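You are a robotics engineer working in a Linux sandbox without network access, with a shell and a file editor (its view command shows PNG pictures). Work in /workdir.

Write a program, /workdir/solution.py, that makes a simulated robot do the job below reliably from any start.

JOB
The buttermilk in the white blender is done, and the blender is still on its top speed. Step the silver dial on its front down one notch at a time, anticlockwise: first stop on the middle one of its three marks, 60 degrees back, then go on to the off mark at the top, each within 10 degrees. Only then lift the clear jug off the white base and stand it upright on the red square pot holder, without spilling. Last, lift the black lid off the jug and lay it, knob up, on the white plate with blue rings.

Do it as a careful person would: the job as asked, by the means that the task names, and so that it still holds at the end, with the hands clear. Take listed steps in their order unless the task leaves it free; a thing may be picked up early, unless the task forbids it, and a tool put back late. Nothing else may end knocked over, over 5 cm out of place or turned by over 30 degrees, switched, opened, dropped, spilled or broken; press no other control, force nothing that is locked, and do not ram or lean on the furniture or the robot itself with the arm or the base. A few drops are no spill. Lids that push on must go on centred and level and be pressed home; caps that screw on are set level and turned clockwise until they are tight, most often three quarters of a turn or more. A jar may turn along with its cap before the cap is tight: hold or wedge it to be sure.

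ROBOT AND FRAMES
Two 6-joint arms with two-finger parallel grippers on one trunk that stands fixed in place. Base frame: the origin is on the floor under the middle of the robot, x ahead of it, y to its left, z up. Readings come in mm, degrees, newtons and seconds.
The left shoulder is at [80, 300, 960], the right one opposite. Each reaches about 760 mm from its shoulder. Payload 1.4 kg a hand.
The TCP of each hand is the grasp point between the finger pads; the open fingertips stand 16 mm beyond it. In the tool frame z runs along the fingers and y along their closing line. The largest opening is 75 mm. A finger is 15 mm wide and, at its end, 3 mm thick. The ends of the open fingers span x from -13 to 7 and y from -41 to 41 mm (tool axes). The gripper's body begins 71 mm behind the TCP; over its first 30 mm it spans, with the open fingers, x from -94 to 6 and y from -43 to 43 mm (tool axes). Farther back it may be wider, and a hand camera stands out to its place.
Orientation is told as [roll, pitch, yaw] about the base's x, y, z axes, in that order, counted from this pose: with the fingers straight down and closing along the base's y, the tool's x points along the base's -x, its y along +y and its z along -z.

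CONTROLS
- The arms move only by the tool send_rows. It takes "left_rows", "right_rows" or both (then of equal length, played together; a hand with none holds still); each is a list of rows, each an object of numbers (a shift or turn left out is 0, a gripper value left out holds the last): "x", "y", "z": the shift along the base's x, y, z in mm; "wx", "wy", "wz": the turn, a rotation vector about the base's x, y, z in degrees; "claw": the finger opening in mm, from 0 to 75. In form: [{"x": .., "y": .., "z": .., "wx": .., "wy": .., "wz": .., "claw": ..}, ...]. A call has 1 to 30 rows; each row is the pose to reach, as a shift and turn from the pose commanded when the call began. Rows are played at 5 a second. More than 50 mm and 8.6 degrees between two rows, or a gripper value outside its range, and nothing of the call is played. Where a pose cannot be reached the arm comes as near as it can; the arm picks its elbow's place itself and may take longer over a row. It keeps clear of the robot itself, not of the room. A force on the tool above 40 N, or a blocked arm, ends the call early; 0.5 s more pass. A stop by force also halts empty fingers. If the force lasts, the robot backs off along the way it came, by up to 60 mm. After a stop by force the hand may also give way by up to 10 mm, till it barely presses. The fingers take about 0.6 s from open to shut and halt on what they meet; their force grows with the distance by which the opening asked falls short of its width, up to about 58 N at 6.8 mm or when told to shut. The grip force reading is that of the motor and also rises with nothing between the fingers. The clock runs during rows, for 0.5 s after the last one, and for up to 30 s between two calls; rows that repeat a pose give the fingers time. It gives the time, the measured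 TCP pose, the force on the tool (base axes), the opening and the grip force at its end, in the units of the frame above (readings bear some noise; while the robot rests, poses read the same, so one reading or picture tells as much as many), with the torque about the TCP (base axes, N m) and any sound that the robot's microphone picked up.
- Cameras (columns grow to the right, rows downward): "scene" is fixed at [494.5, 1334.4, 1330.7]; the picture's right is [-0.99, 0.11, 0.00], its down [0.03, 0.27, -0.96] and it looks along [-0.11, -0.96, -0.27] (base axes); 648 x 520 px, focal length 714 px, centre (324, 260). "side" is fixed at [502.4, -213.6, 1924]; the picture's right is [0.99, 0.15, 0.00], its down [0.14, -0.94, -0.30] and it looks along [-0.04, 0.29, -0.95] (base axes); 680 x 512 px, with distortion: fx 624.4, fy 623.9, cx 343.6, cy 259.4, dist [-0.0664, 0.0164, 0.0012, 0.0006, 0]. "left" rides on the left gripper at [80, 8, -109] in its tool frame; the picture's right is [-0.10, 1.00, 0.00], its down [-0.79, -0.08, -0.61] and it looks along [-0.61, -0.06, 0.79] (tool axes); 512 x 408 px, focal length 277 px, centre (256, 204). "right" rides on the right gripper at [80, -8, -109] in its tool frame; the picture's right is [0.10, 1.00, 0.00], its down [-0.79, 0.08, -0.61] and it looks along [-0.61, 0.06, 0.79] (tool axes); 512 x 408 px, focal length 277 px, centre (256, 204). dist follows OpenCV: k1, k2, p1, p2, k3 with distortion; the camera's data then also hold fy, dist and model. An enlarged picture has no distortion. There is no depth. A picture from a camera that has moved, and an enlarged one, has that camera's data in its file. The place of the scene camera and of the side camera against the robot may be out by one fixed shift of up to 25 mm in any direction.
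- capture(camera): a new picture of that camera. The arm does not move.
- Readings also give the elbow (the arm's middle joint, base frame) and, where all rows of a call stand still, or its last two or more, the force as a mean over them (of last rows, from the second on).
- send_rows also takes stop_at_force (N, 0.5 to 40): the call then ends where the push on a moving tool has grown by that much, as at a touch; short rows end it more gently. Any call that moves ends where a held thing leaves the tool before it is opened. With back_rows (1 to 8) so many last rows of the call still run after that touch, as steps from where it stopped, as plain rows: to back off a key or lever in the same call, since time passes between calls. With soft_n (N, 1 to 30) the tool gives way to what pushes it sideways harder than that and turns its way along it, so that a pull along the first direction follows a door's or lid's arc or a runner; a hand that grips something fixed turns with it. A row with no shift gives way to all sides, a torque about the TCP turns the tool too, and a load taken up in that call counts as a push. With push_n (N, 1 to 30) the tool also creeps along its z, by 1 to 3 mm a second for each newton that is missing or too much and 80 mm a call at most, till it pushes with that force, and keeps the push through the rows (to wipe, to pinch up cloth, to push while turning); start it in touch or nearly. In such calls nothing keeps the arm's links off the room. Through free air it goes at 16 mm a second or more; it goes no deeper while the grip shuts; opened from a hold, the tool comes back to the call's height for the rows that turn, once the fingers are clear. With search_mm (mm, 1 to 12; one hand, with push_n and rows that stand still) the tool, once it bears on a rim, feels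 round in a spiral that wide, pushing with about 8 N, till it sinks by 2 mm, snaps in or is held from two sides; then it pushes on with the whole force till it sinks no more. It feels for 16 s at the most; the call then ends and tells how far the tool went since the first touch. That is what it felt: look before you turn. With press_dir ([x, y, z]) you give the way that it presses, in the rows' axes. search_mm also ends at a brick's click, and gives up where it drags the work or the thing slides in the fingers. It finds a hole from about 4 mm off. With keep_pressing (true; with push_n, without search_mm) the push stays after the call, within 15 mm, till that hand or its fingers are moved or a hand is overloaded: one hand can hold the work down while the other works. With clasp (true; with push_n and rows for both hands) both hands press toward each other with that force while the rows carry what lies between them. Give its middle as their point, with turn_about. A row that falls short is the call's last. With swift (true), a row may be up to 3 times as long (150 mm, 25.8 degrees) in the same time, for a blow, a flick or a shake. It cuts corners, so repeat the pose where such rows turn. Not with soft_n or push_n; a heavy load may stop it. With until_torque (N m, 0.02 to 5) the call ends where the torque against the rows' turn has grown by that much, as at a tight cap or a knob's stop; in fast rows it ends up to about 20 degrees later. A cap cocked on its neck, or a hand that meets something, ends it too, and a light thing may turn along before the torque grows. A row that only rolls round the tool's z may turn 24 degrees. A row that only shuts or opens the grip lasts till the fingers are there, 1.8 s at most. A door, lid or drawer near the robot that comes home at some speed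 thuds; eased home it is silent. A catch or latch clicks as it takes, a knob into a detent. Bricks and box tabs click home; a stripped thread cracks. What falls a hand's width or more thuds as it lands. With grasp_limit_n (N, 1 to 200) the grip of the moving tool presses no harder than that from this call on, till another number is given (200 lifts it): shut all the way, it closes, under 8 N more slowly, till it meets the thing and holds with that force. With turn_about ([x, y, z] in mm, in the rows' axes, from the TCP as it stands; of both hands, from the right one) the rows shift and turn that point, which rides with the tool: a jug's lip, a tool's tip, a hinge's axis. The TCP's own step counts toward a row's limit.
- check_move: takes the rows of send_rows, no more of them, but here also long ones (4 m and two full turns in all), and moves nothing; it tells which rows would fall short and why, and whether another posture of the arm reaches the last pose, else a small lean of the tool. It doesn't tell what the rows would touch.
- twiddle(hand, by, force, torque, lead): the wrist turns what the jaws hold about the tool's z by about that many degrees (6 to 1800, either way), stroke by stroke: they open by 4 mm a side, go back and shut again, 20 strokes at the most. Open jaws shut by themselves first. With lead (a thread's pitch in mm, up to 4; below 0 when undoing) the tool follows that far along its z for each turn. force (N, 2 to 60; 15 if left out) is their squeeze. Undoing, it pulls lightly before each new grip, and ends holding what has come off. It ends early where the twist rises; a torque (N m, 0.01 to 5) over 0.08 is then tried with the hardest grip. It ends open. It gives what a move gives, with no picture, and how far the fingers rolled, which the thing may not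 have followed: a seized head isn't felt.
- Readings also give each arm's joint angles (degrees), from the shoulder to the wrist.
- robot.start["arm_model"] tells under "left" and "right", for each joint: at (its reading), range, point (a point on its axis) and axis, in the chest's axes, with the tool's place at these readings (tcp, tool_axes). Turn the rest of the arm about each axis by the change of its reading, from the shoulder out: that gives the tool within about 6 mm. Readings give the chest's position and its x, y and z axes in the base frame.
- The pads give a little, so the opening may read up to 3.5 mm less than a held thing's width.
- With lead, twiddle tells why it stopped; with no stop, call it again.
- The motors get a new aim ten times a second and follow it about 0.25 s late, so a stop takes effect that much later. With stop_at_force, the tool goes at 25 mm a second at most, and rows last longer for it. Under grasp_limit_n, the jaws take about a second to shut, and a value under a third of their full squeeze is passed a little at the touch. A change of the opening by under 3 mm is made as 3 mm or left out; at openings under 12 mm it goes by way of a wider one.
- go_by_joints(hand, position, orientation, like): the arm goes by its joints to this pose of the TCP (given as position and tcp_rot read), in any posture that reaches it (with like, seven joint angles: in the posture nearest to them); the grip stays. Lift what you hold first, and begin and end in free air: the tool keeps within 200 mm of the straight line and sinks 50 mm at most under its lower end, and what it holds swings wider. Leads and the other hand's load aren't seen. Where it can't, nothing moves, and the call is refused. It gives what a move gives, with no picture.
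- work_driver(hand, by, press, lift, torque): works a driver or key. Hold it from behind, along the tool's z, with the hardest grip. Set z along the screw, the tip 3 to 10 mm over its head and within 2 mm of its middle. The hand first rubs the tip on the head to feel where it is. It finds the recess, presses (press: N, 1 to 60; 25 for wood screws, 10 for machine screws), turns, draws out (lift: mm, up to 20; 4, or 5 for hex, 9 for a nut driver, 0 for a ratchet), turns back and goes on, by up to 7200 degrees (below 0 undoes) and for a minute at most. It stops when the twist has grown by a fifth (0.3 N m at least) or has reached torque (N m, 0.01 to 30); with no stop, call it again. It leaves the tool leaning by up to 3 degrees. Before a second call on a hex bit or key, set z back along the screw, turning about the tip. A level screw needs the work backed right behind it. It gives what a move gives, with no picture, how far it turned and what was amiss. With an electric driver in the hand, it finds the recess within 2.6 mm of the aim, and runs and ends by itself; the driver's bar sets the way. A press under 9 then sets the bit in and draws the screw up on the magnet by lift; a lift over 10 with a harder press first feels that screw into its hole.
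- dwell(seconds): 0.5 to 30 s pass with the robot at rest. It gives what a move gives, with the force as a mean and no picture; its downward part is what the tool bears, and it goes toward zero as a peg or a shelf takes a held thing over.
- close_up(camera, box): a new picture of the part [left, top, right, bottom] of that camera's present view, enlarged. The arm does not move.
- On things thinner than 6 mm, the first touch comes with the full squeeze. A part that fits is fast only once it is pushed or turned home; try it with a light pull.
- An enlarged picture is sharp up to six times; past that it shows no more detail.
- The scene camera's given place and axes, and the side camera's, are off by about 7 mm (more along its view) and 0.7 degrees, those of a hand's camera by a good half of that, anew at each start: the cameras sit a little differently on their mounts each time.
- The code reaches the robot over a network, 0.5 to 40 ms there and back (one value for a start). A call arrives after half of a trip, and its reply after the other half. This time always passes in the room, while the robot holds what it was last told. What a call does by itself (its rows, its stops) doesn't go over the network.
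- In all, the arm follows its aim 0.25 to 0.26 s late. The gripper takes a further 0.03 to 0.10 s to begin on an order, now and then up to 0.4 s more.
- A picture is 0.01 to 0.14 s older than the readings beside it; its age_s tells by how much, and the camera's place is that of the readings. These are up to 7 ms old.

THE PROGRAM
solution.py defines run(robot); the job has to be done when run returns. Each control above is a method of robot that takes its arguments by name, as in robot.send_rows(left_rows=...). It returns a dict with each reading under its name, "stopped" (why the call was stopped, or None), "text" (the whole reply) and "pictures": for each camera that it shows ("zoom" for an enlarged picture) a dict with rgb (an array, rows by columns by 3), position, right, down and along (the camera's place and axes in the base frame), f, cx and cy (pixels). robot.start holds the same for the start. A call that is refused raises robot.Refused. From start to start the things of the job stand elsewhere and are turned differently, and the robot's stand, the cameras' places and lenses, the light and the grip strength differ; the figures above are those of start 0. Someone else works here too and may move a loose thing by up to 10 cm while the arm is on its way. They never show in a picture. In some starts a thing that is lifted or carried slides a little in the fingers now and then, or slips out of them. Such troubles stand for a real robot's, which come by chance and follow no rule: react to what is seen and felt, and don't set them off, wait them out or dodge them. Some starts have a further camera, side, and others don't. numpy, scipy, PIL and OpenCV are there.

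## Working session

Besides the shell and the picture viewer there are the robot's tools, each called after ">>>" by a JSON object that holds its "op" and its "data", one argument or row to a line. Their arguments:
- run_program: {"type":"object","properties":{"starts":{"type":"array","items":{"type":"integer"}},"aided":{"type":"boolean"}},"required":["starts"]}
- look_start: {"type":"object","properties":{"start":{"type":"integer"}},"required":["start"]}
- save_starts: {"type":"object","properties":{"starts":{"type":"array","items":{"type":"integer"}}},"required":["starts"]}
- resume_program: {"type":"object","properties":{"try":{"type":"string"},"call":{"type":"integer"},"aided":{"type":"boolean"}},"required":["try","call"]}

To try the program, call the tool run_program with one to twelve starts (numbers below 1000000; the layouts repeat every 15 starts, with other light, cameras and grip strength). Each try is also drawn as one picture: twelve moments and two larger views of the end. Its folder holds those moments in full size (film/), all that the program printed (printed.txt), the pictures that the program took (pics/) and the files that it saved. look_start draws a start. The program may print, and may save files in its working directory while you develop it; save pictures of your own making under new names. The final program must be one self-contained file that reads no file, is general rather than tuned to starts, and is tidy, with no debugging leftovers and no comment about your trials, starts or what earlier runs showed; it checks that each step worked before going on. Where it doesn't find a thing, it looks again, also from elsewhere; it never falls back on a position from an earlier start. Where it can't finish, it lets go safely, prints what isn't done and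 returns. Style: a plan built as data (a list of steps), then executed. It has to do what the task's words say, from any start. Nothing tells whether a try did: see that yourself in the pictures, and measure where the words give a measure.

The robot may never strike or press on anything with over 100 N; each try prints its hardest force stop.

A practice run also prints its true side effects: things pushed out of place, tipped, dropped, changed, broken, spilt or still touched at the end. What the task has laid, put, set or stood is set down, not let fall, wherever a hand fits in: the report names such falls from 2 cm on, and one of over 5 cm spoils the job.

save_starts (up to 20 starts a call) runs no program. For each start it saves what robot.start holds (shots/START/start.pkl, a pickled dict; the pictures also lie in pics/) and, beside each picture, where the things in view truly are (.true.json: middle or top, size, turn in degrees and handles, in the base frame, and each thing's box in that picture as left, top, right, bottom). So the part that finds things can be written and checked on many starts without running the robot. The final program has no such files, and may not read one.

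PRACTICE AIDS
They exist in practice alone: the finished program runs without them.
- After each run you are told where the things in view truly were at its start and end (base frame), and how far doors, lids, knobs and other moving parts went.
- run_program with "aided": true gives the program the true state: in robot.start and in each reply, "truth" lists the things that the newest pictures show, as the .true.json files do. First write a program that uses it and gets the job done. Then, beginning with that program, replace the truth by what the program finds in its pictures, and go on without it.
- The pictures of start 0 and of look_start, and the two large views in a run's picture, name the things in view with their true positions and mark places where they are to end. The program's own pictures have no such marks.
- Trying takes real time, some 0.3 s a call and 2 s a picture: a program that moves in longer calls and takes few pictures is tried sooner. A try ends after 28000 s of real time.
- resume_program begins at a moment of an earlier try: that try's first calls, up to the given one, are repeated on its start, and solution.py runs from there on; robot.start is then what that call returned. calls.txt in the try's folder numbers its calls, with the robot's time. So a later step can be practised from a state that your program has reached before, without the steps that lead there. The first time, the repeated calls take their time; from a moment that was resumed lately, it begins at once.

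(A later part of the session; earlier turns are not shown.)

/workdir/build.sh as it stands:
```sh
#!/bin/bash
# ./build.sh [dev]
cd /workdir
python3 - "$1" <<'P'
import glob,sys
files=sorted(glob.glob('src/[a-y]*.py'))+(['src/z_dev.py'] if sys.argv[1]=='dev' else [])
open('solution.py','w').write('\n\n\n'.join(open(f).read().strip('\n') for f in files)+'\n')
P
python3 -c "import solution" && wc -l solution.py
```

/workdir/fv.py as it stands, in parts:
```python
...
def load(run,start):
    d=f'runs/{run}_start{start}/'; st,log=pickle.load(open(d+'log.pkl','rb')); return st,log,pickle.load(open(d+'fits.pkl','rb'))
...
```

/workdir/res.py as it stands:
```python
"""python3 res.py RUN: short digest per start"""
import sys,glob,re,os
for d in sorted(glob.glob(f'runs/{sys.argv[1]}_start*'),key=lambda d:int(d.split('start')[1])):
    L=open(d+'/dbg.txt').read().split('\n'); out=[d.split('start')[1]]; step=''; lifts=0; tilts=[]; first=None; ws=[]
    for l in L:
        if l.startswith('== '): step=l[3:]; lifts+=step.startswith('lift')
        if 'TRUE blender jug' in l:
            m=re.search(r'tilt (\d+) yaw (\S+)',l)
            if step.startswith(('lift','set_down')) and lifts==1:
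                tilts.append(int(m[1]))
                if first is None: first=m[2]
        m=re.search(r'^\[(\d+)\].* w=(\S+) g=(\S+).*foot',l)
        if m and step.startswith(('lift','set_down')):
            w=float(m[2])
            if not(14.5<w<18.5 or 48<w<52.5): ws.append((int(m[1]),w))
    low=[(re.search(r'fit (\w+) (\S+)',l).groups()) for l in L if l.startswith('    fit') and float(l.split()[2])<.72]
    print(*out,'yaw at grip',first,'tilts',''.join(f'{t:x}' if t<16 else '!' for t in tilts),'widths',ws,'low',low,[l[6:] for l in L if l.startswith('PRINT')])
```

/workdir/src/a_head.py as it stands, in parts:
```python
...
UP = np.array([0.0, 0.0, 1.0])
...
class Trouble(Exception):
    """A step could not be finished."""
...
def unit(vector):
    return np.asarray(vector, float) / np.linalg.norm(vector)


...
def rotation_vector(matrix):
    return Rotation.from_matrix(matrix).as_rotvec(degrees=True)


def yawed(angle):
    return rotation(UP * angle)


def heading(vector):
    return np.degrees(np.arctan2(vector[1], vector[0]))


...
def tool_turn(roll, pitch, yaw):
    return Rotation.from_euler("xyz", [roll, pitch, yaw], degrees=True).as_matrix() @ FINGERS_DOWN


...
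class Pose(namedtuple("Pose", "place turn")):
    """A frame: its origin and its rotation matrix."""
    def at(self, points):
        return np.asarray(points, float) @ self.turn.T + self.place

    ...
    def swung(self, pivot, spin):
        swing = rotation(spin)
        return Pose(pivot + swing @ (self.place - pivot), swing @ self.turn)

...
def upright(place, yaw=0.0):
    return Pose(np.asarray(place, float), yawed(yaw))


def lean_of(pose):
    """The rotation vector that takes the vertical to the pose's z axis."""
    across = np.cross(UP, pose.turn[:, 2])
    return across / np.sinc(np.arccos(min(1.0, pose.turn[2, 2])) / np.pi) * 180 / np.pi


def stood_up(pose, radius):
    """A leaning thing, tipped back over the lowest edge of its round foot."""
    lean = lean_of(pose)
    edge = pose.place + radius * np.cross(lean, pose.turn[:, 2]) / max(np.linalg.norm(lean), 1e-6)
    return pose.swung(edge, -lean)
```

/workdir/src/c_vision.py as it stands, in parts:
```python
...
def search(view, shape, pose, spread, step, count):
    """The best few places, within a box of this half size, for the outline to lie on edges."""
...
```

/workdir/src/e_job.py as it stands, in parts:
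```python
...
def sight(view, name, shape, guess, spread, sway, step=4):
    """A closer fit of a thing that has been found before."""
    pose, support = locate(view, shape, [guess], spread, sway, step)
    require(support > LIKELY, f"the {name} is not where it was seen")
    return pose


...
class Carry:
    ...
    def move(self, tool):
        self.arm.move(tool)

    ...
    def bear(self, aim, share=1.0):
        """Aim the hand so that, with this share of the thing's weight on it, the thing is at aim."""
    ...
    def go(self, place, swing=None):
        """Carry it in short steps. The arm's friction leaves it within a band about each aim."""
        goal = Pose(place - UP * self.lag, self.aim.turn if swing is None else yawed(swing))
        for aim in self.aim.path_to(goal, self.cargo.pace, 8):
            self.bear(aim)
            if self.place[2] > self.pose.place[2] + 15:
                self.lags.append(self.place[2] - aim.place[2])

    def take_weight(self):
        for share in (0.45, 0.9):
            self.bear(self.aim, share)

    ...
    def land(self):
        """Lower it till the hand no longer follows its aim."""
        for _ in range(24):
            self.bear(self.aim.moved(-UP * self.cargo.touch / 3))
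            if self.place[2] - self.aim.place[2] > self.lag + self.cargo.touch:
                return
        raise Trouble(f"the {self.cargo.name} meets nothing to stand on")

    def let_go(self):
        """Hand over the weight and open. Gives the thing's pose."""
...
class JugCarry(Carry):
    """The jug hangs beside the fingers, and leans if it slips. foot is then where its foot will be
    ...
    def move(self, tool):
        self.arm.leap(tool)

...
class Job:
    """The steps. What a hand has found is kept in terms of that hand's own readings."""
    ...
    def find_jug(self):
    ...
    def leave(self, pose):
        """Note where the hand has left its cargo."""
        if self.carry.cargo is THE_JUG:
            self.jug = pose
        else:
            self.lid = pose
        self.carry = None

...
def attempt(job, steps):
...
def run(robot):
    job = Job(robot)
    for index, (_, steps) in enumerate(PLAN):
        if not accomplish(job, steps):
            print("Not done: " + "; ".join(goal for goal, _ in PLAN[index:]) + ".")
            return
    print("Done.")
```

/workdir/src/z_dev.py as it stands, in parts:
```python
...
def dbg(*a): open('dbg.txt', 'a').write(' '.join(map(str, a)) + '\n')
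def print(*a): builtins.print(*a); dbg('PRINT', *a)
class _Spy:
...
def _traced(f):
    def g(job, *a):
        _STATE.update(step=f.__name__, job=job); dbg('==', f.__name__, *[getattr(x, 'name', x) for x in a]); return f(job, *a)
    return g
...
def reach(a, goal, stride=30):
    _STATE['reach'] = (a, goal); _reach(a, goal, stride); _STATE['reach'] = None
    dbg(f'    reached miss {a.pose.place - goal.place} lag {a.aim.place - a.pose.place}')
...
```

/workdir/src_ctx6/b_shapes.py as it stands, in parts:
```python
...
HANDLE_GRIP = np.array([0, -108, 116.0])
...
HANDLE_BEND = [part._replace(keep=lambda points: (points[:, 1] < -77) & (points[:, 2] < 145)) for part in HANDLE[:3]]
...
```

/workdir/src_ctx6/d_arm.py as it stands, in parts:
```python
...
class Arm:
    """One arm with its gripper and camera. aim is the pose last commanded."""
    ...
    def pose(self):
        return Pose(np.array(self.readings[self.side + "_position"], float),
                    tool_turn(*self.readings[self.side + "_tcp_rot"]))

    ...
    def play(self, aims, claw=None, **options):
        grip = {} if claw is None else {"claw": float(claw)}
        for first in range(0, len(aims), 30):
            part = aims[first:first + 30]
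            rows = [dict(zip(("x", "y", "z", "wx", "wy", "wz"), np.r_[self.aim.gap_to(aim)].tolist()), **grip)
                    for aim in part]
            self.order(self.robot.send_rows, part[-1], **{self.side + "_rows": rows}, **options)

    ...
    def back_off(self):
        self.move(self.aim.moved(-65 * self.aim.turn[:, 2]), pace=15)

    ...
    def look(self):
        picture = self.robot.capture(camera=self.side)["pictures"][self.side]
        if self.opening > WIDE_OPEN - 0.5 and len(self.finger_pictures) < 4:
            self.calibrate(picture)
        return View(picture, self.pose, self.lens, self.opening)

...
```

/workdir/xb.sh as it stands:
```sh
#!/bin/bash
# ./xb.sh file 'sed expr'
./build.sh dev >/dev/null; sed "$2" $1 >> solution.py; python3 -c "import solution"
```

>>> {"op": "run_program", "data": {
  "starts": [22,23,41,43],
  "aided": true
}}

```text
start 22: the program ran to its end; ended at 195 s after 178 calls; force stops 0; side effects: none; picture: runs/035_start22/film.png
truly, at the start (base frame, mm): mixer grinder speed dial middle [577.0, -60.0, 885.0], turned to 120.0 degrees (shut 0.0, open 120.0); blender jug middle [670.0, -85.0, 1053.0], turned -90.0 degrees; pot holder middle [547.0, 127.0, 806.0], turned 177.0 degrees; blender lid middle [670.0, -60.0, 1162.0], turned -90.0 degrees; dinner plate middle [310.0, 386.0, 812.0], turned 102.0 degrees; tongs middle [515.0, 425.0, 815.0], turned -87.0 degrees; chilli middle [450.0, -100.0, 810.0], turned -80.0 degrees; chilli middle [485.0, -100.0, 810.0], turned -88.0 degrees; chilli middle [520.0, -100.0, 810.0], turned -96.0 degrees; oil spoon middle [565.0, 500.0, 807.0], turned 82.0 degrees; dish cloth middle [303.0, -3.0, 801.0], its own corners [[224.0, 82.0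, 801.0], [219.0, -77.0, 801.0], [378.0, -84.0, 801.0], [383.0, 75.0, 801.0]], 100% lying open; oil jar middle [722.0, 437.0, 874.0], turned -72.0 degrees; lid middle [722.0, 437.0, 940.0], turned -72.0 degrees; wooden spatula middle [687.0, 506.0, 869.0], turned -178.0 degrees; mixer grinder middle [670.0, -60.0, 875.0], turned -90.0 degrees; kitchen scale tare button middle [694.0, 90.0, 819.0], slid to -0.0 (shut 0.0, open 2.0)
truly, at the end (base frame, mm): mixer grinder speed dial middle [577.0, -60.0, 885.0], turned to 0.1 degrees (shut 0.0, open 120.0); blender jug middle [554.0, 117.0, 913.0], turned -106.0 degrees; pot holder middle [552.0, 131.0, 806.0], turned 178.0 degrees; blender lid middle [320.0, 396.0, 823.0], turned -106.0 degrees; dinner plate middle [310.0, 386.0, 812.0], turned 102.0 degrees; tongs middle [515.0, 425.0, 815.0], turned -87.0 degrees; chilli middle [450.0, -100.0, 810.0], turned -80.0 degrees; chilli middle [485.0, -100.0, 810.0], turned -88.0 degrees; chilli middle [520.0, -100.0, 810.0], turned -96.0 degrees; oil spoon middle [565.0, 500.0, 807.0], turned 82.0 degrees; lid middle [722.0, 437.0, 940.0], turned -72.0 degrees; dish cloth middle [303.0, -3.0, 801.0], its own corners [[224.0, 82.0, 801.0], [219.0, -77.0, 801.0], [378.0, -84.0, 801.0], [383.0, 75.0, 801.0]], 100% lying open; mixer grinder drive middle [670.0, -60.0, 946.0], turned to 128952.7 degrees (shut 0.0, open 180.0)
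truly, parts that move: mixer grinder speed dial turns from 0 (shut) to 120 (open) degrees: 120 at the start, 0.1 to 120 on the way, 0.1 at the end; kitchen scale tare button slides from 0 (shut) to 2 (open) mm: -0 at the start, -0 to -0 on the way, -0 at the end; mixer grinder drive turns from 0 (shut) to 180 (open) degrees: 128953 at the start, 128953 to 128953 on the way, 128953 at the end; spice rack drawer slides from 0 (shut) to 70 (open) mm: 0 at the start, 0 to 0 on the way, 0 at the end; right burner knob turns from 0 (shut) to 170 (open) degrees: 0 at the start, 0 to 0 on the way, 0 at the end
Done.

start 23: the program ran to its end; ended at 198 s after 188 calls; force stops 0; side effects: none; picture: runs/035_start23/film.png
truly, at the start (base frame, mm): mixer grinder speed dial middle [577.0, -10.0, 885.0], turned to 120.0 degrees (shut 0.0, open 120.0); blender jug middle [670.0, -35.0, 1053.0], turned -90.0 degrees; pot holder middle [480.0, 150.0, 806.0], turned -90.0 degrees; blender lid middle [670.0, -10.0, 1162.0], turned -90.0 degrees; dinner plate middle [300.0, 396.0, 812.0], turned 1.0 degrees; tongs middle [515.0, 475.0, 815.0], turned -87.0 degrees; chilli middle [450.0, -50.0, 810.0], turned -80.0 degrees; chilli middle [485.0, -50.0, 810.0], turned -88.0 degrees; dish cloth middle [303.0, 47.0, 801.0], its own corners [[224.0, 132.0, 801.0], [219.0, -27.0, 801.0], [378.0, -34.0, 801.0], [383.0, 125.0, 801.0]], 100% lying open; top right drawers drawer middle [441.0, 100.0, 688.0], slid to 0.0 (shut 0.0, open 475.0); chilli middle [520.0, -50.0, 810.0], turned -96.0 degrees; cinnamon jar middle [685.0, 355.0, 923.0], turned 180.0 degrees; lid middle [685.0, 355.0, 957.0], turned 180.0 degrees; oil spoon middle [565.0, 550.0,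 807.0], turned 82.0 degrees; paprika jar middle [690.0, 355.0, 1045.0], turned 180.0 degrees; kitchen scale tare button middle [694.0, 140.0, 819.0], slid to -0.0 (shut 0.0, open 2.0)
truly, at the end (base frame, mm): mixer grinder speed dial middle [577.0, -10.0, 885.0], turned to 0.4 degrees (shut 0.0, open 120.0); blender jug middle [475.0, 136.0, 913.0], turned -59.0 degrees; pot holder middle [482.0, 152.0, 806.0], turned -90.0 degrees; blender lid middle [299.0, 399.0, 822.0], turned 20.0 degrees; dinner plate middle [300.0, 396.0, 812.0], turned 0.0 degrees; lid middle [690.0, 355.0, 1079.0], turned 180.0 degrees; paprika jar middle [690.0, 355.0, 1045.0], turned 180.0 degrees; lid middle [685.0, 355.0, 957.0], turned 180.0 degrees; tongs middle [515.0, 475.0, 815.0], turned -87.0 degrees; cinnamon jar middle [685.0, 355.0, 923.0], turned 180.0 degrees; dish cloth middle [303.0, 47.0, 801.0], its own corners [[224.0, 132.0, 801.0], [219.0, -27.0, 801.0], [378.0, -34.0, 801.0], [383.0, 125.0, 801.0]], 100% lying open; chilli middle [450.0, -50.0, 810.0], turned -80.0 degrees; chilli middle [485.0, -50.0, 810.0], turned -88.0 degrees; chilli middle [520.0, -50.0, 810.0], turned -96.0 degrees; lid middle [780.0, 355.0, 1079.0], turned -180.0 degrees
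truly, parts that move: mixer grinder speed dial turns from 0 (shut) to 120 (open) degrees: 120 at the start, 0.4 to 120 on the way, 0.4 at the end; top right drawers drawer slides from 0 (shut) to 475 (open) mm: 0 at the start, 0 to 0 on the way, 0 at the end; kitchen scale tare button slides from 0 (shut) to 2 (open) mm: -0 at the start, -0 to -0 on the way, -0 at the end; second right drawers drawer slides from 0 (shut) to 475 (open) mm: 0 at the start, 0 to 0 on the way, 0 at the end; mixer grinder drive turns from 0 (shut) to 180 (open) degrees: 121527 at the start, 121527 to 121527 on the way, 121527 at the end
Done.

start 41: the program ran to its end; ended at 420 s after 320 calls; force stops 0; side effects: mixer jug tipped; spilled 57 ml or g; something was spilt; picture: runs/035_start41/film.png
truly, at the start (base frame, mm): mixer grinder speed dial middle [577.0, -60.0, 885.0], turned to 120.0 degrees (shut 0.0, open 120.0); blender jug middle [670.0, -85.0, 1053.0], turned -90.0 degrees; pot holder middle [480.0, 100.0, 806.0], turned -90.0 degrees; blender lid middle [670.0, -60.0, 1162.0], turned -90.0 degrees; dinner plate middle [334.0, 324.0, 812.0], turned 87.0 degrees; tongs middle [515.0, 425.0, 815.0], turned -87.0 degrees; chilli middle [450.0, -100.0, 810.0], turned -80.0 degrees; chilli middle [485.0, -100.0, 810.0], turned -88.0 degrees; chilli middle [520.0, -100.0, 810.0], turned -96.0 degrees; cinnamon jar middle [685.0, 305.0, 923.0], turned 180.0 degrees; oil spoon middle [565.0, 500.0, 807.0], turned 82.0 degrees; top right drawers drawer middle [441.0, 50.0, 688.0], slid to 0.0 (shut 0.0, open 475.0); dish cloth middle [303.0, -3.0, 801.0], its own corners [[224.0, 82.0, 801.0], [219.0, -77.0, 801.0], [378.0, -84.0, 801.0],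 [383.0, 75.0, 801.0]], 100% lying open; paprika jar middle [690.0, 305.0, 1045.0], turned 180.0 degrees; oil jar middle [722.0, 437.0, 874.0], turned -72.0 degrees; lid middle [722.0, 437.0, 940.0], turned -72.0 degrees
truly, at the end (base frame, mm): mixer grinder speed dial middle [577.0, -60.0, 885.0], turned to 0.3 degrees (shut 0.0, open 120.0); blender jug middle [371.0, 175.0, 856.0], turned 94.0 degrees; pot holder middle [486.0, 101.0, 806.0], turned -91.0 degrees; blender lid middle [870.0, 83.0, 840.0], turned -31.0 degrees; dinner plate middle [331.0, 324.0, 812.0], turned 90.0 degrees; paprika jar middle [690.0, 305.0, 1045.0], turned 180.0 degrees; tongs middle [515.0, 425.0, 815.0], turned -87.0 degrees; cinnamon jar middle [685.0, 305.0, 923.0], turned 180.0 degrees; chilli middle [450.0, -100.0, 810.0], turned -80.0 degrees; chilli middle [485.0, -100.0, 810.0], turned -88.0 degrees; chilli middle [520.0, -100.0, 810.0], turned -96.0 degrees; oil spoon middle [565.0, 500.0, 807.0], turned 82.0 degrees; dish cloth middle [297.0, 14.0, 801.0], its own corners [[203.0, 80.0, 801.0], [230.0, -76.0, 801.0], [387.0, -51.0, 801.0], [360.0, 104.0, 801.0]], 100% lying open; lid middle [722.0, 437.0, 940.0], turned -72.0 degrees; lid middle [780.0, 305.0, 1079.0], turned -180.0 degrees
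truly, parts that move: mixer grinder speed dial turns from 0 (shut) to 120 (open) degrees: 120 at the start, 0.3 to 120 on the way, 0.3 at the end; top right drawers drawer slides from 0 (shut) to 475 (open) mm: 0 at the start, 0 to 0 on the way, 0 at the end; kitchen scale tare button slides from 0 (shut) to 2 (open) mm: -0 at the start, -0 to -0 on the way, -0 at the end; second right drawers drawer slides from 0 (shut) to 475 (open) mm: 0 at the start, 0 to 0 on the way, 0 at the end; mixer grinder drive turns from 0 (shut) to 180 (open) degrees: 121945 at the start, 121945 to 121945 on the way, 121945 at the end
Looking again: the pot holder has been moved.
Looking again: the pot holder has been moved.
Looking again: the pot holder has been moved.
Looking again: the pot holder has been moved.
Trouble: the jug does not come to rest on the pot holder.
Trouble: the jug is nowhere to be seen.
Trouble: the jug is nowhere to be seen.
Trouble: the jug is nowhere to be seen.
Not done: stand the jug on the pot holder; lay the lid on the plate; take the hands clear.

start 43: the program ran to its end; ended at 192 s after 184 calls; force stops 0; side effects: none; picture: runs/035_start43/film.png
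truly, at the start (base frame, mm): mixer grinder speed dial middle [577.0, -60.0, 885.0], turned to 120.0 degrees (shut 0.0, open 120.0); blender jug middle [670.0, -85.0, 1053.0], turned -90.0 degrees; pot holder middle [480.0, 100.0, 806.0], turned -90.0 degrees; blender lid middle [670.0, -60.0, 1162.0], turned -90.0 degrees; dinner plate middle [318.0, 343.0, 812.0], turned 96.0 degrees; tongs middle [515.0, 425.0, 815.0], turned -87.0 degrees; chilli middle [450.0, -100.0, 810.0], turned -80.0 degrees; chilli middle [485.0, -100.0, 810.0], turned -88.0 degrees; chilli middle [520.0, -100.0, 810.0], turned -96.0 degrees; cinnamon jar middle [685.0, 305.0, 923.0], turned 180.0 degrees; oil spoon middle [565.0, 500.0, 807.0], turned 82.0 degrees; top right drawers drawer middle [441.0, 50.0, 688.0], slid to 0.0 (shut 0.0, open 475.0); dish cloth middle [303.0, -3.0, 801.0], its own corners [[224.0, 82.0, 801.0], [219.0, -77.0, 801.0], [378.0, -84.0, 801.0], [383.0, 75.0, 801.0]], 100% lying open; paprika jar middle [690.0, 305.0, 1045.0], turned 180.0 degrees; oil jar middle [722.0, 437.0, 874.0], turned -72.0 degrees; lid middle [722.0, 437.0, 940.0], turned -72.0 degrees
truly, at the end (base frame, mm): mixer grinder speed dial middle [577.0, -60.0, 885.0], turned to 0.2 degrees (shut 0.0, open 120.0); blender jug middle [491.0, 85.0, 913.0], turned -66.0 degrees; pot holder middle [487.0, 106.0, 806.0], turned -89.0 degrees; blender lid middle [325.0, 347.0, 822.0], turned -17.0 degrees; dinner plate middle [318.0, 343.0, 812.0], turned 96.0 degrees; paprika jar middle [690.0, 305.0, 1045.0], turned 180.0 degrees; tongs middle [515.0, 425.0, 815.0], turned -87.0 degrees; chilli middle [450.0, -100.0, 810.0], turned -80.0 degrees; chilli middle [485.0, -100.0,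 810.0], turned -88.0 degrees; cinnamon jar middle [685.0, 305.0, 923.0], turned 180.0 degrees; chilli middle [520.0, -100.0, 810.0], turned -96.0 degrees; oil spoon middle [565.0, 500.0, 807.0], turned 82.0 degrees; lid middle [722.0, 437.0, 940.0], turned -72.0 degrees; dish cloth middle [303.0, -3.0, 801.0], its own corners [[224.0, 82.0, 801.0], [219.0, -77.0, 801.0], [378.0, -84.0, 801.0], [383.0, 75.0, 801.0]], 100% lying open; lid middle [780.0, 305.0, 1079.0], turned -180.0 degrees; black pepper jar middle [780.0, 305.0, 1045.0], turned 180.0 degrees
truly, parts that move: mixer grinder speed dial turns from 0 (shut) to 120 (open) degrees: 120 at the start, 0.2 to 120 on the way, 0.2 at the end; top right drawers drawer slides from 0 (shut) to 475 (open) mm: 0 at the start, 0 to 0 on the way, 0 at the end; kitchen scale tare button slides from 0 (shut) to 2 (open) mm: -0 at the start, -0 to -0 on the way, -0 at the end; second right drawers drawer slides from 0 (shut) to 475 (open) mm: 0 at the start, 0 to 0 on the way, 0 at the end; mixer grinder drive turns from 0 (shut) to 180 (open) degrees: 121078 at the start, 121078 to 121078 on the way, 121078 at the end; right pot cupboard door turns from 0 (shut) to 108 (open) degrees: 0 at the start, 0 to 0 on the way, 0 at the end
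Done.
```

```bash
cd /workdir; python3 res.py 035 | sed 's/ low .*\] \[/ [/' | cut -c1-220; python3 - <<'P'
import subprocess,re
o=subprocess.run('python3 jl.py 035 41',shell=True,capture_output=True,text=True).stdout.split('\n')
k=[l for l in o if not re.match(r'\[\d+\] p=',l) or not re.search(r'w=1[45]\.',l)]
print('\n'.join(x[:120] for x in k[:48]))
P
grep -E "fit POT" runs/035_start41/dbg.txt | cut -c1-60 | tr -s ' ' | tr '\n' ';'
```

```text
22 yaw at grip -87.0 tilts 22222222 widths [] ['Done.']
23 yaw at grip -88.0 tilts 22111122 widths [(110, 14.5), (111, 14.5), (112, 14.5)] ['Done.']
41 yaw at grip -102.0 tilts !f!!!!!!!!!!!!!!!!!!!!!!!!!!!!!!!!!!!! widths [(73, 34.2), (85, 27.1)] ['Looking again: the pot holder has been moved.', 'Looking again: the pot holder has been moved.', 'Looking again: the po
43 yaw at grip -87.0 tilts 22112244 widths [] ['Done.']
== lift
[73] p=[694.2 -171.9 1135.7] w=34.2 g=10.0 foot=[ 674.6 -59.2 1024.5] lag [ 1. 1. -10]
[75] pic right TRUE lean [ 1. 18.] |18| foot [658. -69. 977.] yaw -13
 fit HELD_JUG 0.19 at [ 670. -175.8 1126.2]
 fit HELD_JUG 0.92 at [ 672.4 -175.8 1125.4]
 REHANG lean [-0. 13 0. ] |13| place [667 -70 995] tcp in jug [ 18 -102 124] pivot [-29 -0. -9]
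[77] pic right TRUE lean [ 1. 17.] |17| foot [ 661. -69. 1003.] yaw -13
 fit HELD_JUG 0.92 at [ 671. -176.5 1150.6]
[85] p=[568.1 -29.4 1170.2] w=27.1 g=9.9 foot=[ 518.4 66.5 1037.1] lag [ 2 13 10. ]
[87] p=[552.6 -11.6 1182.4] w=17.2 g=56.0 foot=[ 501.1 92.7 1056.5] lag [ 1 19 19]
[88] p=[537.5 6.2 1181.2] w=17.2 g=55.6 foot=[ 482.3 108.2 1055. ] lag [ 1 18 16]
[89] p=[522.0 25.0 1184.4] w=17.2 g=56.3 foot=[ 464.4 125.6 1058.2] lag [ 2 19 18]
== set_down
[90] pic left TRUE lean [-13. 123.] |124| foot [ 354. 29. 1083.] yaw -63
[91] p=[520.5 24.0 1159.9] w=17.2 g=55.8 foot=[ 461.5 123.7 1033.6] lag [-0 18 16]
[92] p=[520.1 24.3 1142.0] w=17.2 g=55.7 foot=[ 462.3 125. 1015.9] lag [ 0. 19 20]
[93] p=[518.4 22.8 1125.9] w=17.2 g=56.7 foot=[461.4 124. 999.9] lag [-0 18 27. ]
[94] p=[517.2 21.8 1110.6] w=17.2 g=56.3 foot=[461.7 124.1 984.8] lag [-0 18 34. ]
[95] p=[517.5 22.5 1085.8] w=17.2 g=55.6 foot=[461.6 124.5 959.9] lag [-0 18 31]
[97] pic right TRUE lean [-13. 110.] |110| foot [355. 24. 955.] yaw -66
 fit HELD_JUG 0.11 at [ 496.9 21. 1078.4]
 fit HELD_JUG 0.70 at [ 485.6 8.7 1053.5]
 REHANG lean [ 11 -19 0. ] |22| place [617 76 968] tcp in jug [ 0 -63 132] pivot [42 25 15]
[98] pic left TRUE lean [-13. 110.] |110| foot [355. 24. 956.] yaw -66
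 fit COLLAR 0.26 at [637.5 109.9 974.3]
 fit COLLAR 0.26 at [636. 110.3 976.3]
 fit COLLAR 0.32 at [627.8 81.3 988.2]
 fit COLLAR 0.29 at [634.4 106.6 985.3]
 fit COLLAR 0.39 at [622.1 66.8 976. ]
[99] p=[505.2 24.5 1071.4] w=17.2 g=56.1 foot=[610.7 70.1 955.8] lag [12 6 28]
[100] p=[486.3 32.7 1058.1] w=17.2 g=56.2 foot=[590.6 78.2 941.3] lag [11 8 24]
[101] p=[466.5 40.0 1049.2] w=17.2 g=55.8 foot=[571.2 85.6 932.8] lag [11 10 25]
[102] p=[446.9 45.8 1037.2] w=17.2 g=55.8 foot=[550.7 91.1 919.9] lag [10 9 22]
[103] p=[427.3 51.2 1027.2] w=17.2 g=56.2 foot=[530.8 97.1 909.9] lag [10 9 22]
[104] p=[407.6 57.9 1018.9] w=17.2 g=55.9 foot=[511.1 104.9 902. ] lag [10. 11 24]
[105] p=[389.2 63.9 1016.2] w=17.2 g=55.9 foot=[494.3 112.2 901.2] lag [12 12 33]
[106] p=[372.2 67.9 1015.9] w=17.2 g=56.2 foot=[479. 117.7 903.3] lag [16 12 45]
[108] pic right TRUE lean [-1. 97.] |97| foot [230. 80. 858.] yaw -77
 fit HELD_JUG 0.67 at [334.5 53.1 979.5]
[109] pic left TRUE lean [-1. 97.] |97| foot [230. 80. 858.] yaw -77
 fit COLLAR 0.37 at [513.3 106.8 898.9]
 fit COLLAR 0.39 at [507.4 110.2 907.3]
 fit COLLAR 0.37 at [495.7 124.8 892.9]
 fit COLLAR 0.38 at [500.8 138.7 927.6]
 fit COLLAR 0.46 at [450.3 78.4 890.1]
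PRINT Looking again: the pot holder has been moved.
[110] p=[368.2 64.7 1016.0] w=17.2 g=56.2 foot=[471.5 110.1 898.3] lag [ 9 4 17]
[111] p=[367.4 65.8 1043.0] w=17.2 g=55.6 foot=[470.7 111.9 925.6] lag [ 8 6 20]
 fit POT_HOLDER 0.99 at [465.7 96.7 803.6] moved rot [-; fit POT_HOLDER 1.00 at [466.3 93.9 802.5] moved [ 0.6 -; fit POT_HOLDER 1.00 at [465.9 94.2 802.5] moved [-0.3 ; fit POT_HOLDER 0.99 at [465.8 94.4 802.5] moved [-0.1 ; fit POT_HOLDER 0.63 at [466.1 94.5 802.5] moved [ 0.3 ; fit POT_HOLDER 0.99 at [466.7 97.6 803.4] moved rot [-; fit POT_HOLDER 1.00 at [466.3 94. 802.6] moved [-0.3 -; fit POT_HOLDER 0.99 at [466.3 94.1 802.6] moved [ 0. ; fit POT_HOLDER 0.99 at [466.2 94.3 802.6] moved [-0.1 ; fit POT_HOLDER 0.64 at [466.1 94.3 802.6] moved [-0.2 ; fit POT_HOLDER 0.98 at [467. 98. 803.5] moved rot [-; fit POT_HOLDER 1.00 at [467.2 95.9 802.6] moved [ 0.3 -; fit POT_HOLDER 1.00 at [467.3 95.8 802.6] moved [ 0.1 -; fit POT_HOLDER 1.00 at [467.1 96. 802.6] moved [-0.2 ; fit POT_HOLDER 0.63 at [467.1 95.9 802.6] moved [ 0.1 -; fit POT_HOLDER 1.00 at [466.9 98. 803.2] moved rot [-; fit POT_HOLDER 1.00 at [466.8 94.6 802.6] moved [-0.1 -; fit POT_HOLDER 1.00 at [466.9 94.7 802.6] moved [ 0.1 ; fit POT_HOLDER 0.99 at [466.6 94.8 802.6] moved [-0.2 ; fit POT_HOLDER 0.63 at [466.7 94.9 802.6] moved [ 0.1 ; fit POT_HOLDER 0.99 at [466.6 98. 803.7] moved rot [-; fit POT_HOLDER 0.99 at [466.3 94.2 802.7] moved [-0.3 -; fit POT_HOLDER 0.64 at [ 456.3 -399.8 735.4] moved rot; fit POT_HOLDER 0.61 at [485.7 86.7 799.7] moved rot [-; fit POT_HOLDER 0.72 at [472. 100.4 812.7] moved rot [ ; fit POT_HOLDER 0.76 at [469.4 98. 816. ] moved [-2.6 -; fit POT_HOLDER 0.55 at [499.5 69.7 776. ] moved rot [ ; fit POT_HOLDER 0.81 at [495. 70. 770.4] moved rot [-; fit POT_HOLDER 0.63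 at [492.9 74. 775.5] moved [-2.1 ; fit POT_HOLDER 0.62 at [498.8 71.5 778.1] moved rot [-; fit POT_HOLDER 0.87 at [493.3 71.9 774.7] moved rot [-; fit POT_HOLDER 0.62 at [489.5 75.8 778.3] moved [-3.8 ;
```

View /workdir/runs/035_start41/film.png

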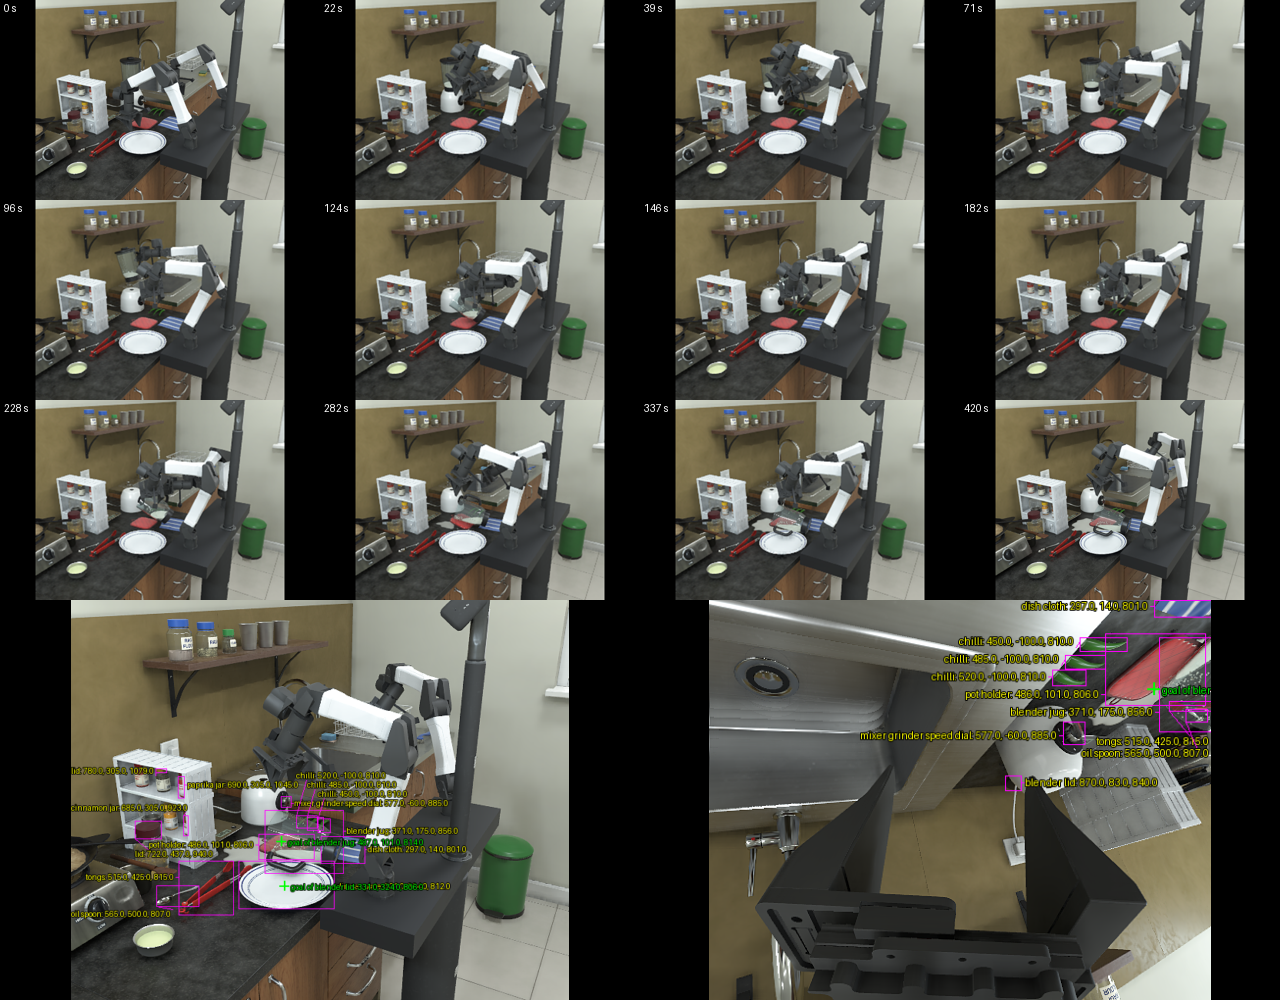

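```bash
cd /workdir
python3 - <<'P'
import pickle,numpy as np
st=pickle.load(open('/workdir/shots/0/start.pkl','rb')); print(np.array(st['arm_model']['right']['range']).tolist())
P
cat > x5.py <<'P'


# ---- experiment: wedged grasp under a weak grip
def truth_jug(r):
    tr = r.get('truth'); T = {t['name']: t for t in (tr['things'] if isinstance(tr, dict) else tr or [])}
    if 'blender jug' not in T or 'blender lid' not in T or not T['blender jug'].get('handles'): return None
    c = np.array(T['blender jug']['centre']); L = np.array(T['blender lid']['centre']) - c; H = np.array(T['blender jug']['handles'][0]) - c
    a = unit(L + 25 / 83 * H); h = H - 24 * a; h = unit(h - (h @ a) * a)
    return Pose(c - 103 * a - 25 * h, np.array([np.cross(-h, a), -h, a]).T)
def report(job, tag):
    a = job.right; g = truth_jug(a.robot.capture(camera='right'))
    if g is None: dbg('X', tag, 'unseen'); return 0
    s = stood_up(g, 50)
    dbg(f"X {tag} [{len(_LOG)}] lean {np.round(lean_of(g)[:2])} yaw {heading(s.turn[:,0]):.0f} foot {np.round(s.place)} w {a.opening} g {a.readings['right_finger_force']} rot {np.round(rotation_vector(a.pose.turn @ tool_turn(0,-85,5).T))}")
    return np.linalg.norm(lean_of(g))
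def trial(job, depth, roll, force, yaw, dz):
    arm = job.right; job.find_jug(); dbg('X ---', depth, roll, force, yaw, dz)
    def grasp(dist): return Pose(job.jug.at(HANDLE_GRIP + UP * dz + yawed(yaw) @ (depth - dist, 0, 0)), job.jug.turn @ tool_turn(0, -85, yaw))
    arm.reach(grasp(66 + depth))
    job.jug = sight(arm.look(), "handle", HANDLE_BEND, job.jug, (4, 18, 18), (1, 0.5, 0), 3)
    arm.reach(grasp(31 + depth), 12)
    job.jug = sight(arm.look(), "handle", HANDLE_BEND, job.jug, (3, 8, 8), (0, 0, 0), 2)
    def rolled(d, r):
        b = 13.2 + (16 + d) * .682; g = grasp(depth - d)
        return g.swung(g.at((6.5 - b / 2, 0, -d)), g.turn[:, 2] * r), 17.4 / np.cos(np.radians(r)) + b * np.tan(np.radians(r))
    arm.reach(rolled(min(depth, 20), 0)[0], 10)
    if roll:
        arm.reach(rolled(depth, roll * .45)[0], 8); report(job, 'half')
        arm.move(arm.aim, rolled(depth, roll)[1]); arm.reach(rolled(depth, roll)[0], 8)
    else: arm.reach(rolled(depth, 0)[0], 8)
    report(job, 'in')
    arm.play([arm.aim] * 4, 0, grasp_limit_n=force); report(job, 'grip')
    real = Arm.grip; Arm.grip = lambda *a: None
    c = job.carry = JugCarry(arm, job.jug); Arm.grip = real
    c.cargo = c.cargo._replace(width=arm.opening, claw=min(75, rolled(depth, roll)[1] + 4) if roll else 38); c.inspect = lambda: None
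    c.take_weight(); base = c.pose.place
    for h in (20, 45, 70):
        c.go(base + UP * h)
        if report(job, f'up{h}') > 24: break
    else:
        for d in ((-25, 0, 70), (0, 0, 95), (-25, 20, 70), (0, 0, 70)): c.bear(upright(base + d - UP * c.lag))
        report(job, 'shaken')
    c.go(base + UP * 25); c.land(); report(job, 'landed')
    job.leave(c.let_go()); report(job, 'open')
    if roll:
        arm.move(rolled(20, roll * .5)[0], pace=8); arm.move(rolled(-20, 0)[0], 38, pace=12)
    arm.back_off(); job.jug = None
    if report(job, 'clear') > 10: raise Trouble('leaning')
def trials(job):
    for v in VARIANTS_: trial(job, *v)
PLAN = [('x', [(_traced(s[0]), *s[1:]) for s in [(Job.rest, 'left', 'right'), (Job.find_blender,), (trials,)]])]
def accomplish(job, steps): return attempt(job, steps)
P
./xb.sh x5.py 's/VARIANTS_/[(25,33,8,5,0),(35,26,8,5,0),(45,19,8,10,0),(25,0,10,5,0)]/'
```

```text
[[-148.0, 173.0], [-88.0, 118.0], [0.0, 0.0], [2.0, 175.0], [-88.0, 88.0], [2.0, 178.0], [-118.0, 118.0]]
```

>>> {"op": "run_program", "data": {
  "starts": [51],
  "aided": true
}}

```text
start 51: the program ran to its end; ended at 39 s after 44 calls; force stops 0; side effects: mixer jug tipped; spilled 143 ml or g; mixer jug was dropped, not set down; mixer lid was dragged, not carried; something was spilt; blender jug was let fall 18 cm into its place; picture: runs/036_start51/film.png
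truly, at the start (base frame, mm): mixer grinder speed dial middle [577.0, -60.0, 885.0], turned to 120.0 degrees (shut 0.0, open 120.0); blender jug middle [670.0, -85.0, 1053.0], turned -90.0 degrees; pot holder middle [512.0, 119.0, 806.0], turned 0.0 degrees; blender lid middle [670.0, -60.0, 1162.0], turned -90.0 degrees; dinner plate middle [331.0, 369.0, 812.0], turned 0.0 degrees; tongs middle [515.0, 425.0, 815.0], turned -87.0 degrees; chilli middle [450.0, -100.0, 810.0], turned -80.0 degrees; chilli middle [485.0, -100.0, 810.0], turned -88.0 degrees; chilli middle [520.0, -100.0, 810.0], turned -96.0 degrees; cinnamon jar middle [685.0, 305.0, 923.0], turned 180.0 degrees; oil spoon middle [565.0, 500.0, 807.0], turned 82.0 degrees; dish cloth middle [303.0, -3.0, 801.0], its own corners [[224.0, 82.0, 801.0], [219.0, -77.0, 801.0], [378.0, -84.0, 801.0], [383.0, 75.0, 801.0]], 100% lying open; paprika jar middle [690.0, 305.0, 1045.0], turned 180.0 degrees; oil jar middle [722.0, 437.0, 874.0], turned -72.0 degrees; lid middle [722.0, 437.0, 940.0], turned -72.0 degrees; wooden spatula middle [687.0, 506.0, 869.0], turned -178.0 degrees
truly, at the end (base frame, mm): mixer grinder speed dial middle [577.0, -60.0, 885.0], turned to 120.0 degrees (shut 0.0, open 120.0); blender jug middle [859.0, -151.0, 866.0], turned -85.0 degrees; pot holder middle [512.0, 119.0, 806.0], turned 0.0 degrees; blender lid middle [976.0, -115.0, 874.0], turned -89.0 degrees; dinner plate middle [331.0, 369.0, 812.0], turned 0.0 degrees; rava jar middle [885.0, -60.0, 1414.0], turned -90.0 degrees; steel tumbler middle [885.0, -300.0, 1408.0], turned -90.0 degrees; lid middle [885.0, -60.0, 1461.0], turned -90.0 degrees; mixer grinder middle [670.0, -60.0, 875.0], turned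 -90.0 degrees; paprika jar middle [690.0, 305.0, 1045.0], turned 180.0 degrees; tongs middle [515.0, 425.0, 815.0], turned -87.0 degrees; ragi flour jar middle [885.0, 70.0, 1421.0], turned -90.0 degrees; steel tumbler middle [885.0, -410.0, 1408.0], turned -90.0 degrees; mixer grinder plug middle [988.0, 50.0, 1030.0], turned -90.0 degrees; cinnamon jar middle [685.0, 305.0, 923.0], turned 180.0 degrees; lid middle [885.0, 70.0, 1476.0], turned -90.0 degrees
truly, parts that move: mixer grinder speed dial turns from 0 (shut) to 120 (open) degrees: 120 at the start, 120 to 120 on the way, 120 at the end; kitchen scale tare button slides from 0 (shut) to 2 (open) mm: -0 at the start, -0 to -0 on the way, -0 at the end
Trouble: the right arm stopped: stopped (right hand): the held thing left the tool; the commanded pose is now the measured one.
Not done: x.
```

```bash
cd /workdir; d=$(ls -d runs/*_start* | sort | tail -1); echo $d; grep -E "^X|PRINT" $d/dbg.txt | tr -s ' ' | sed 's/\. / /g; s/\.\]/]/g'
```

```text
runs/036_start51
X --- 25 33 8 5 0
X half [26] lean [-1 1] yaw 4 foot [671 -65 948] w 38.0 g 0.0 rot [16 -0 -2]
X in [33] lean [-2 2] yaw 6 foot [674 -62 947] w 46.9 g 0.1 rot [34 1 -3]
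X grip [35] lean [-0 1] yaw 6 foot [675 -60 949] w 43.0 g 8.1 rot [33 1 -3]
X up20 [39] lean [-1 4] yaw 7 foot [670 -63 948] w 44.8 g 11.9 rot [36 1 -3]
X up45 [43] lean [-8 21] yaw -16 foot [687 -74 943] w 46.6 g 0.0 rot [40 -2 -1]
PRINT Trouble: the right arm stopped: stopped (right hand): the held thing left the tool; the commanded pose is now the measured one.
PRINT Not done: x.
```

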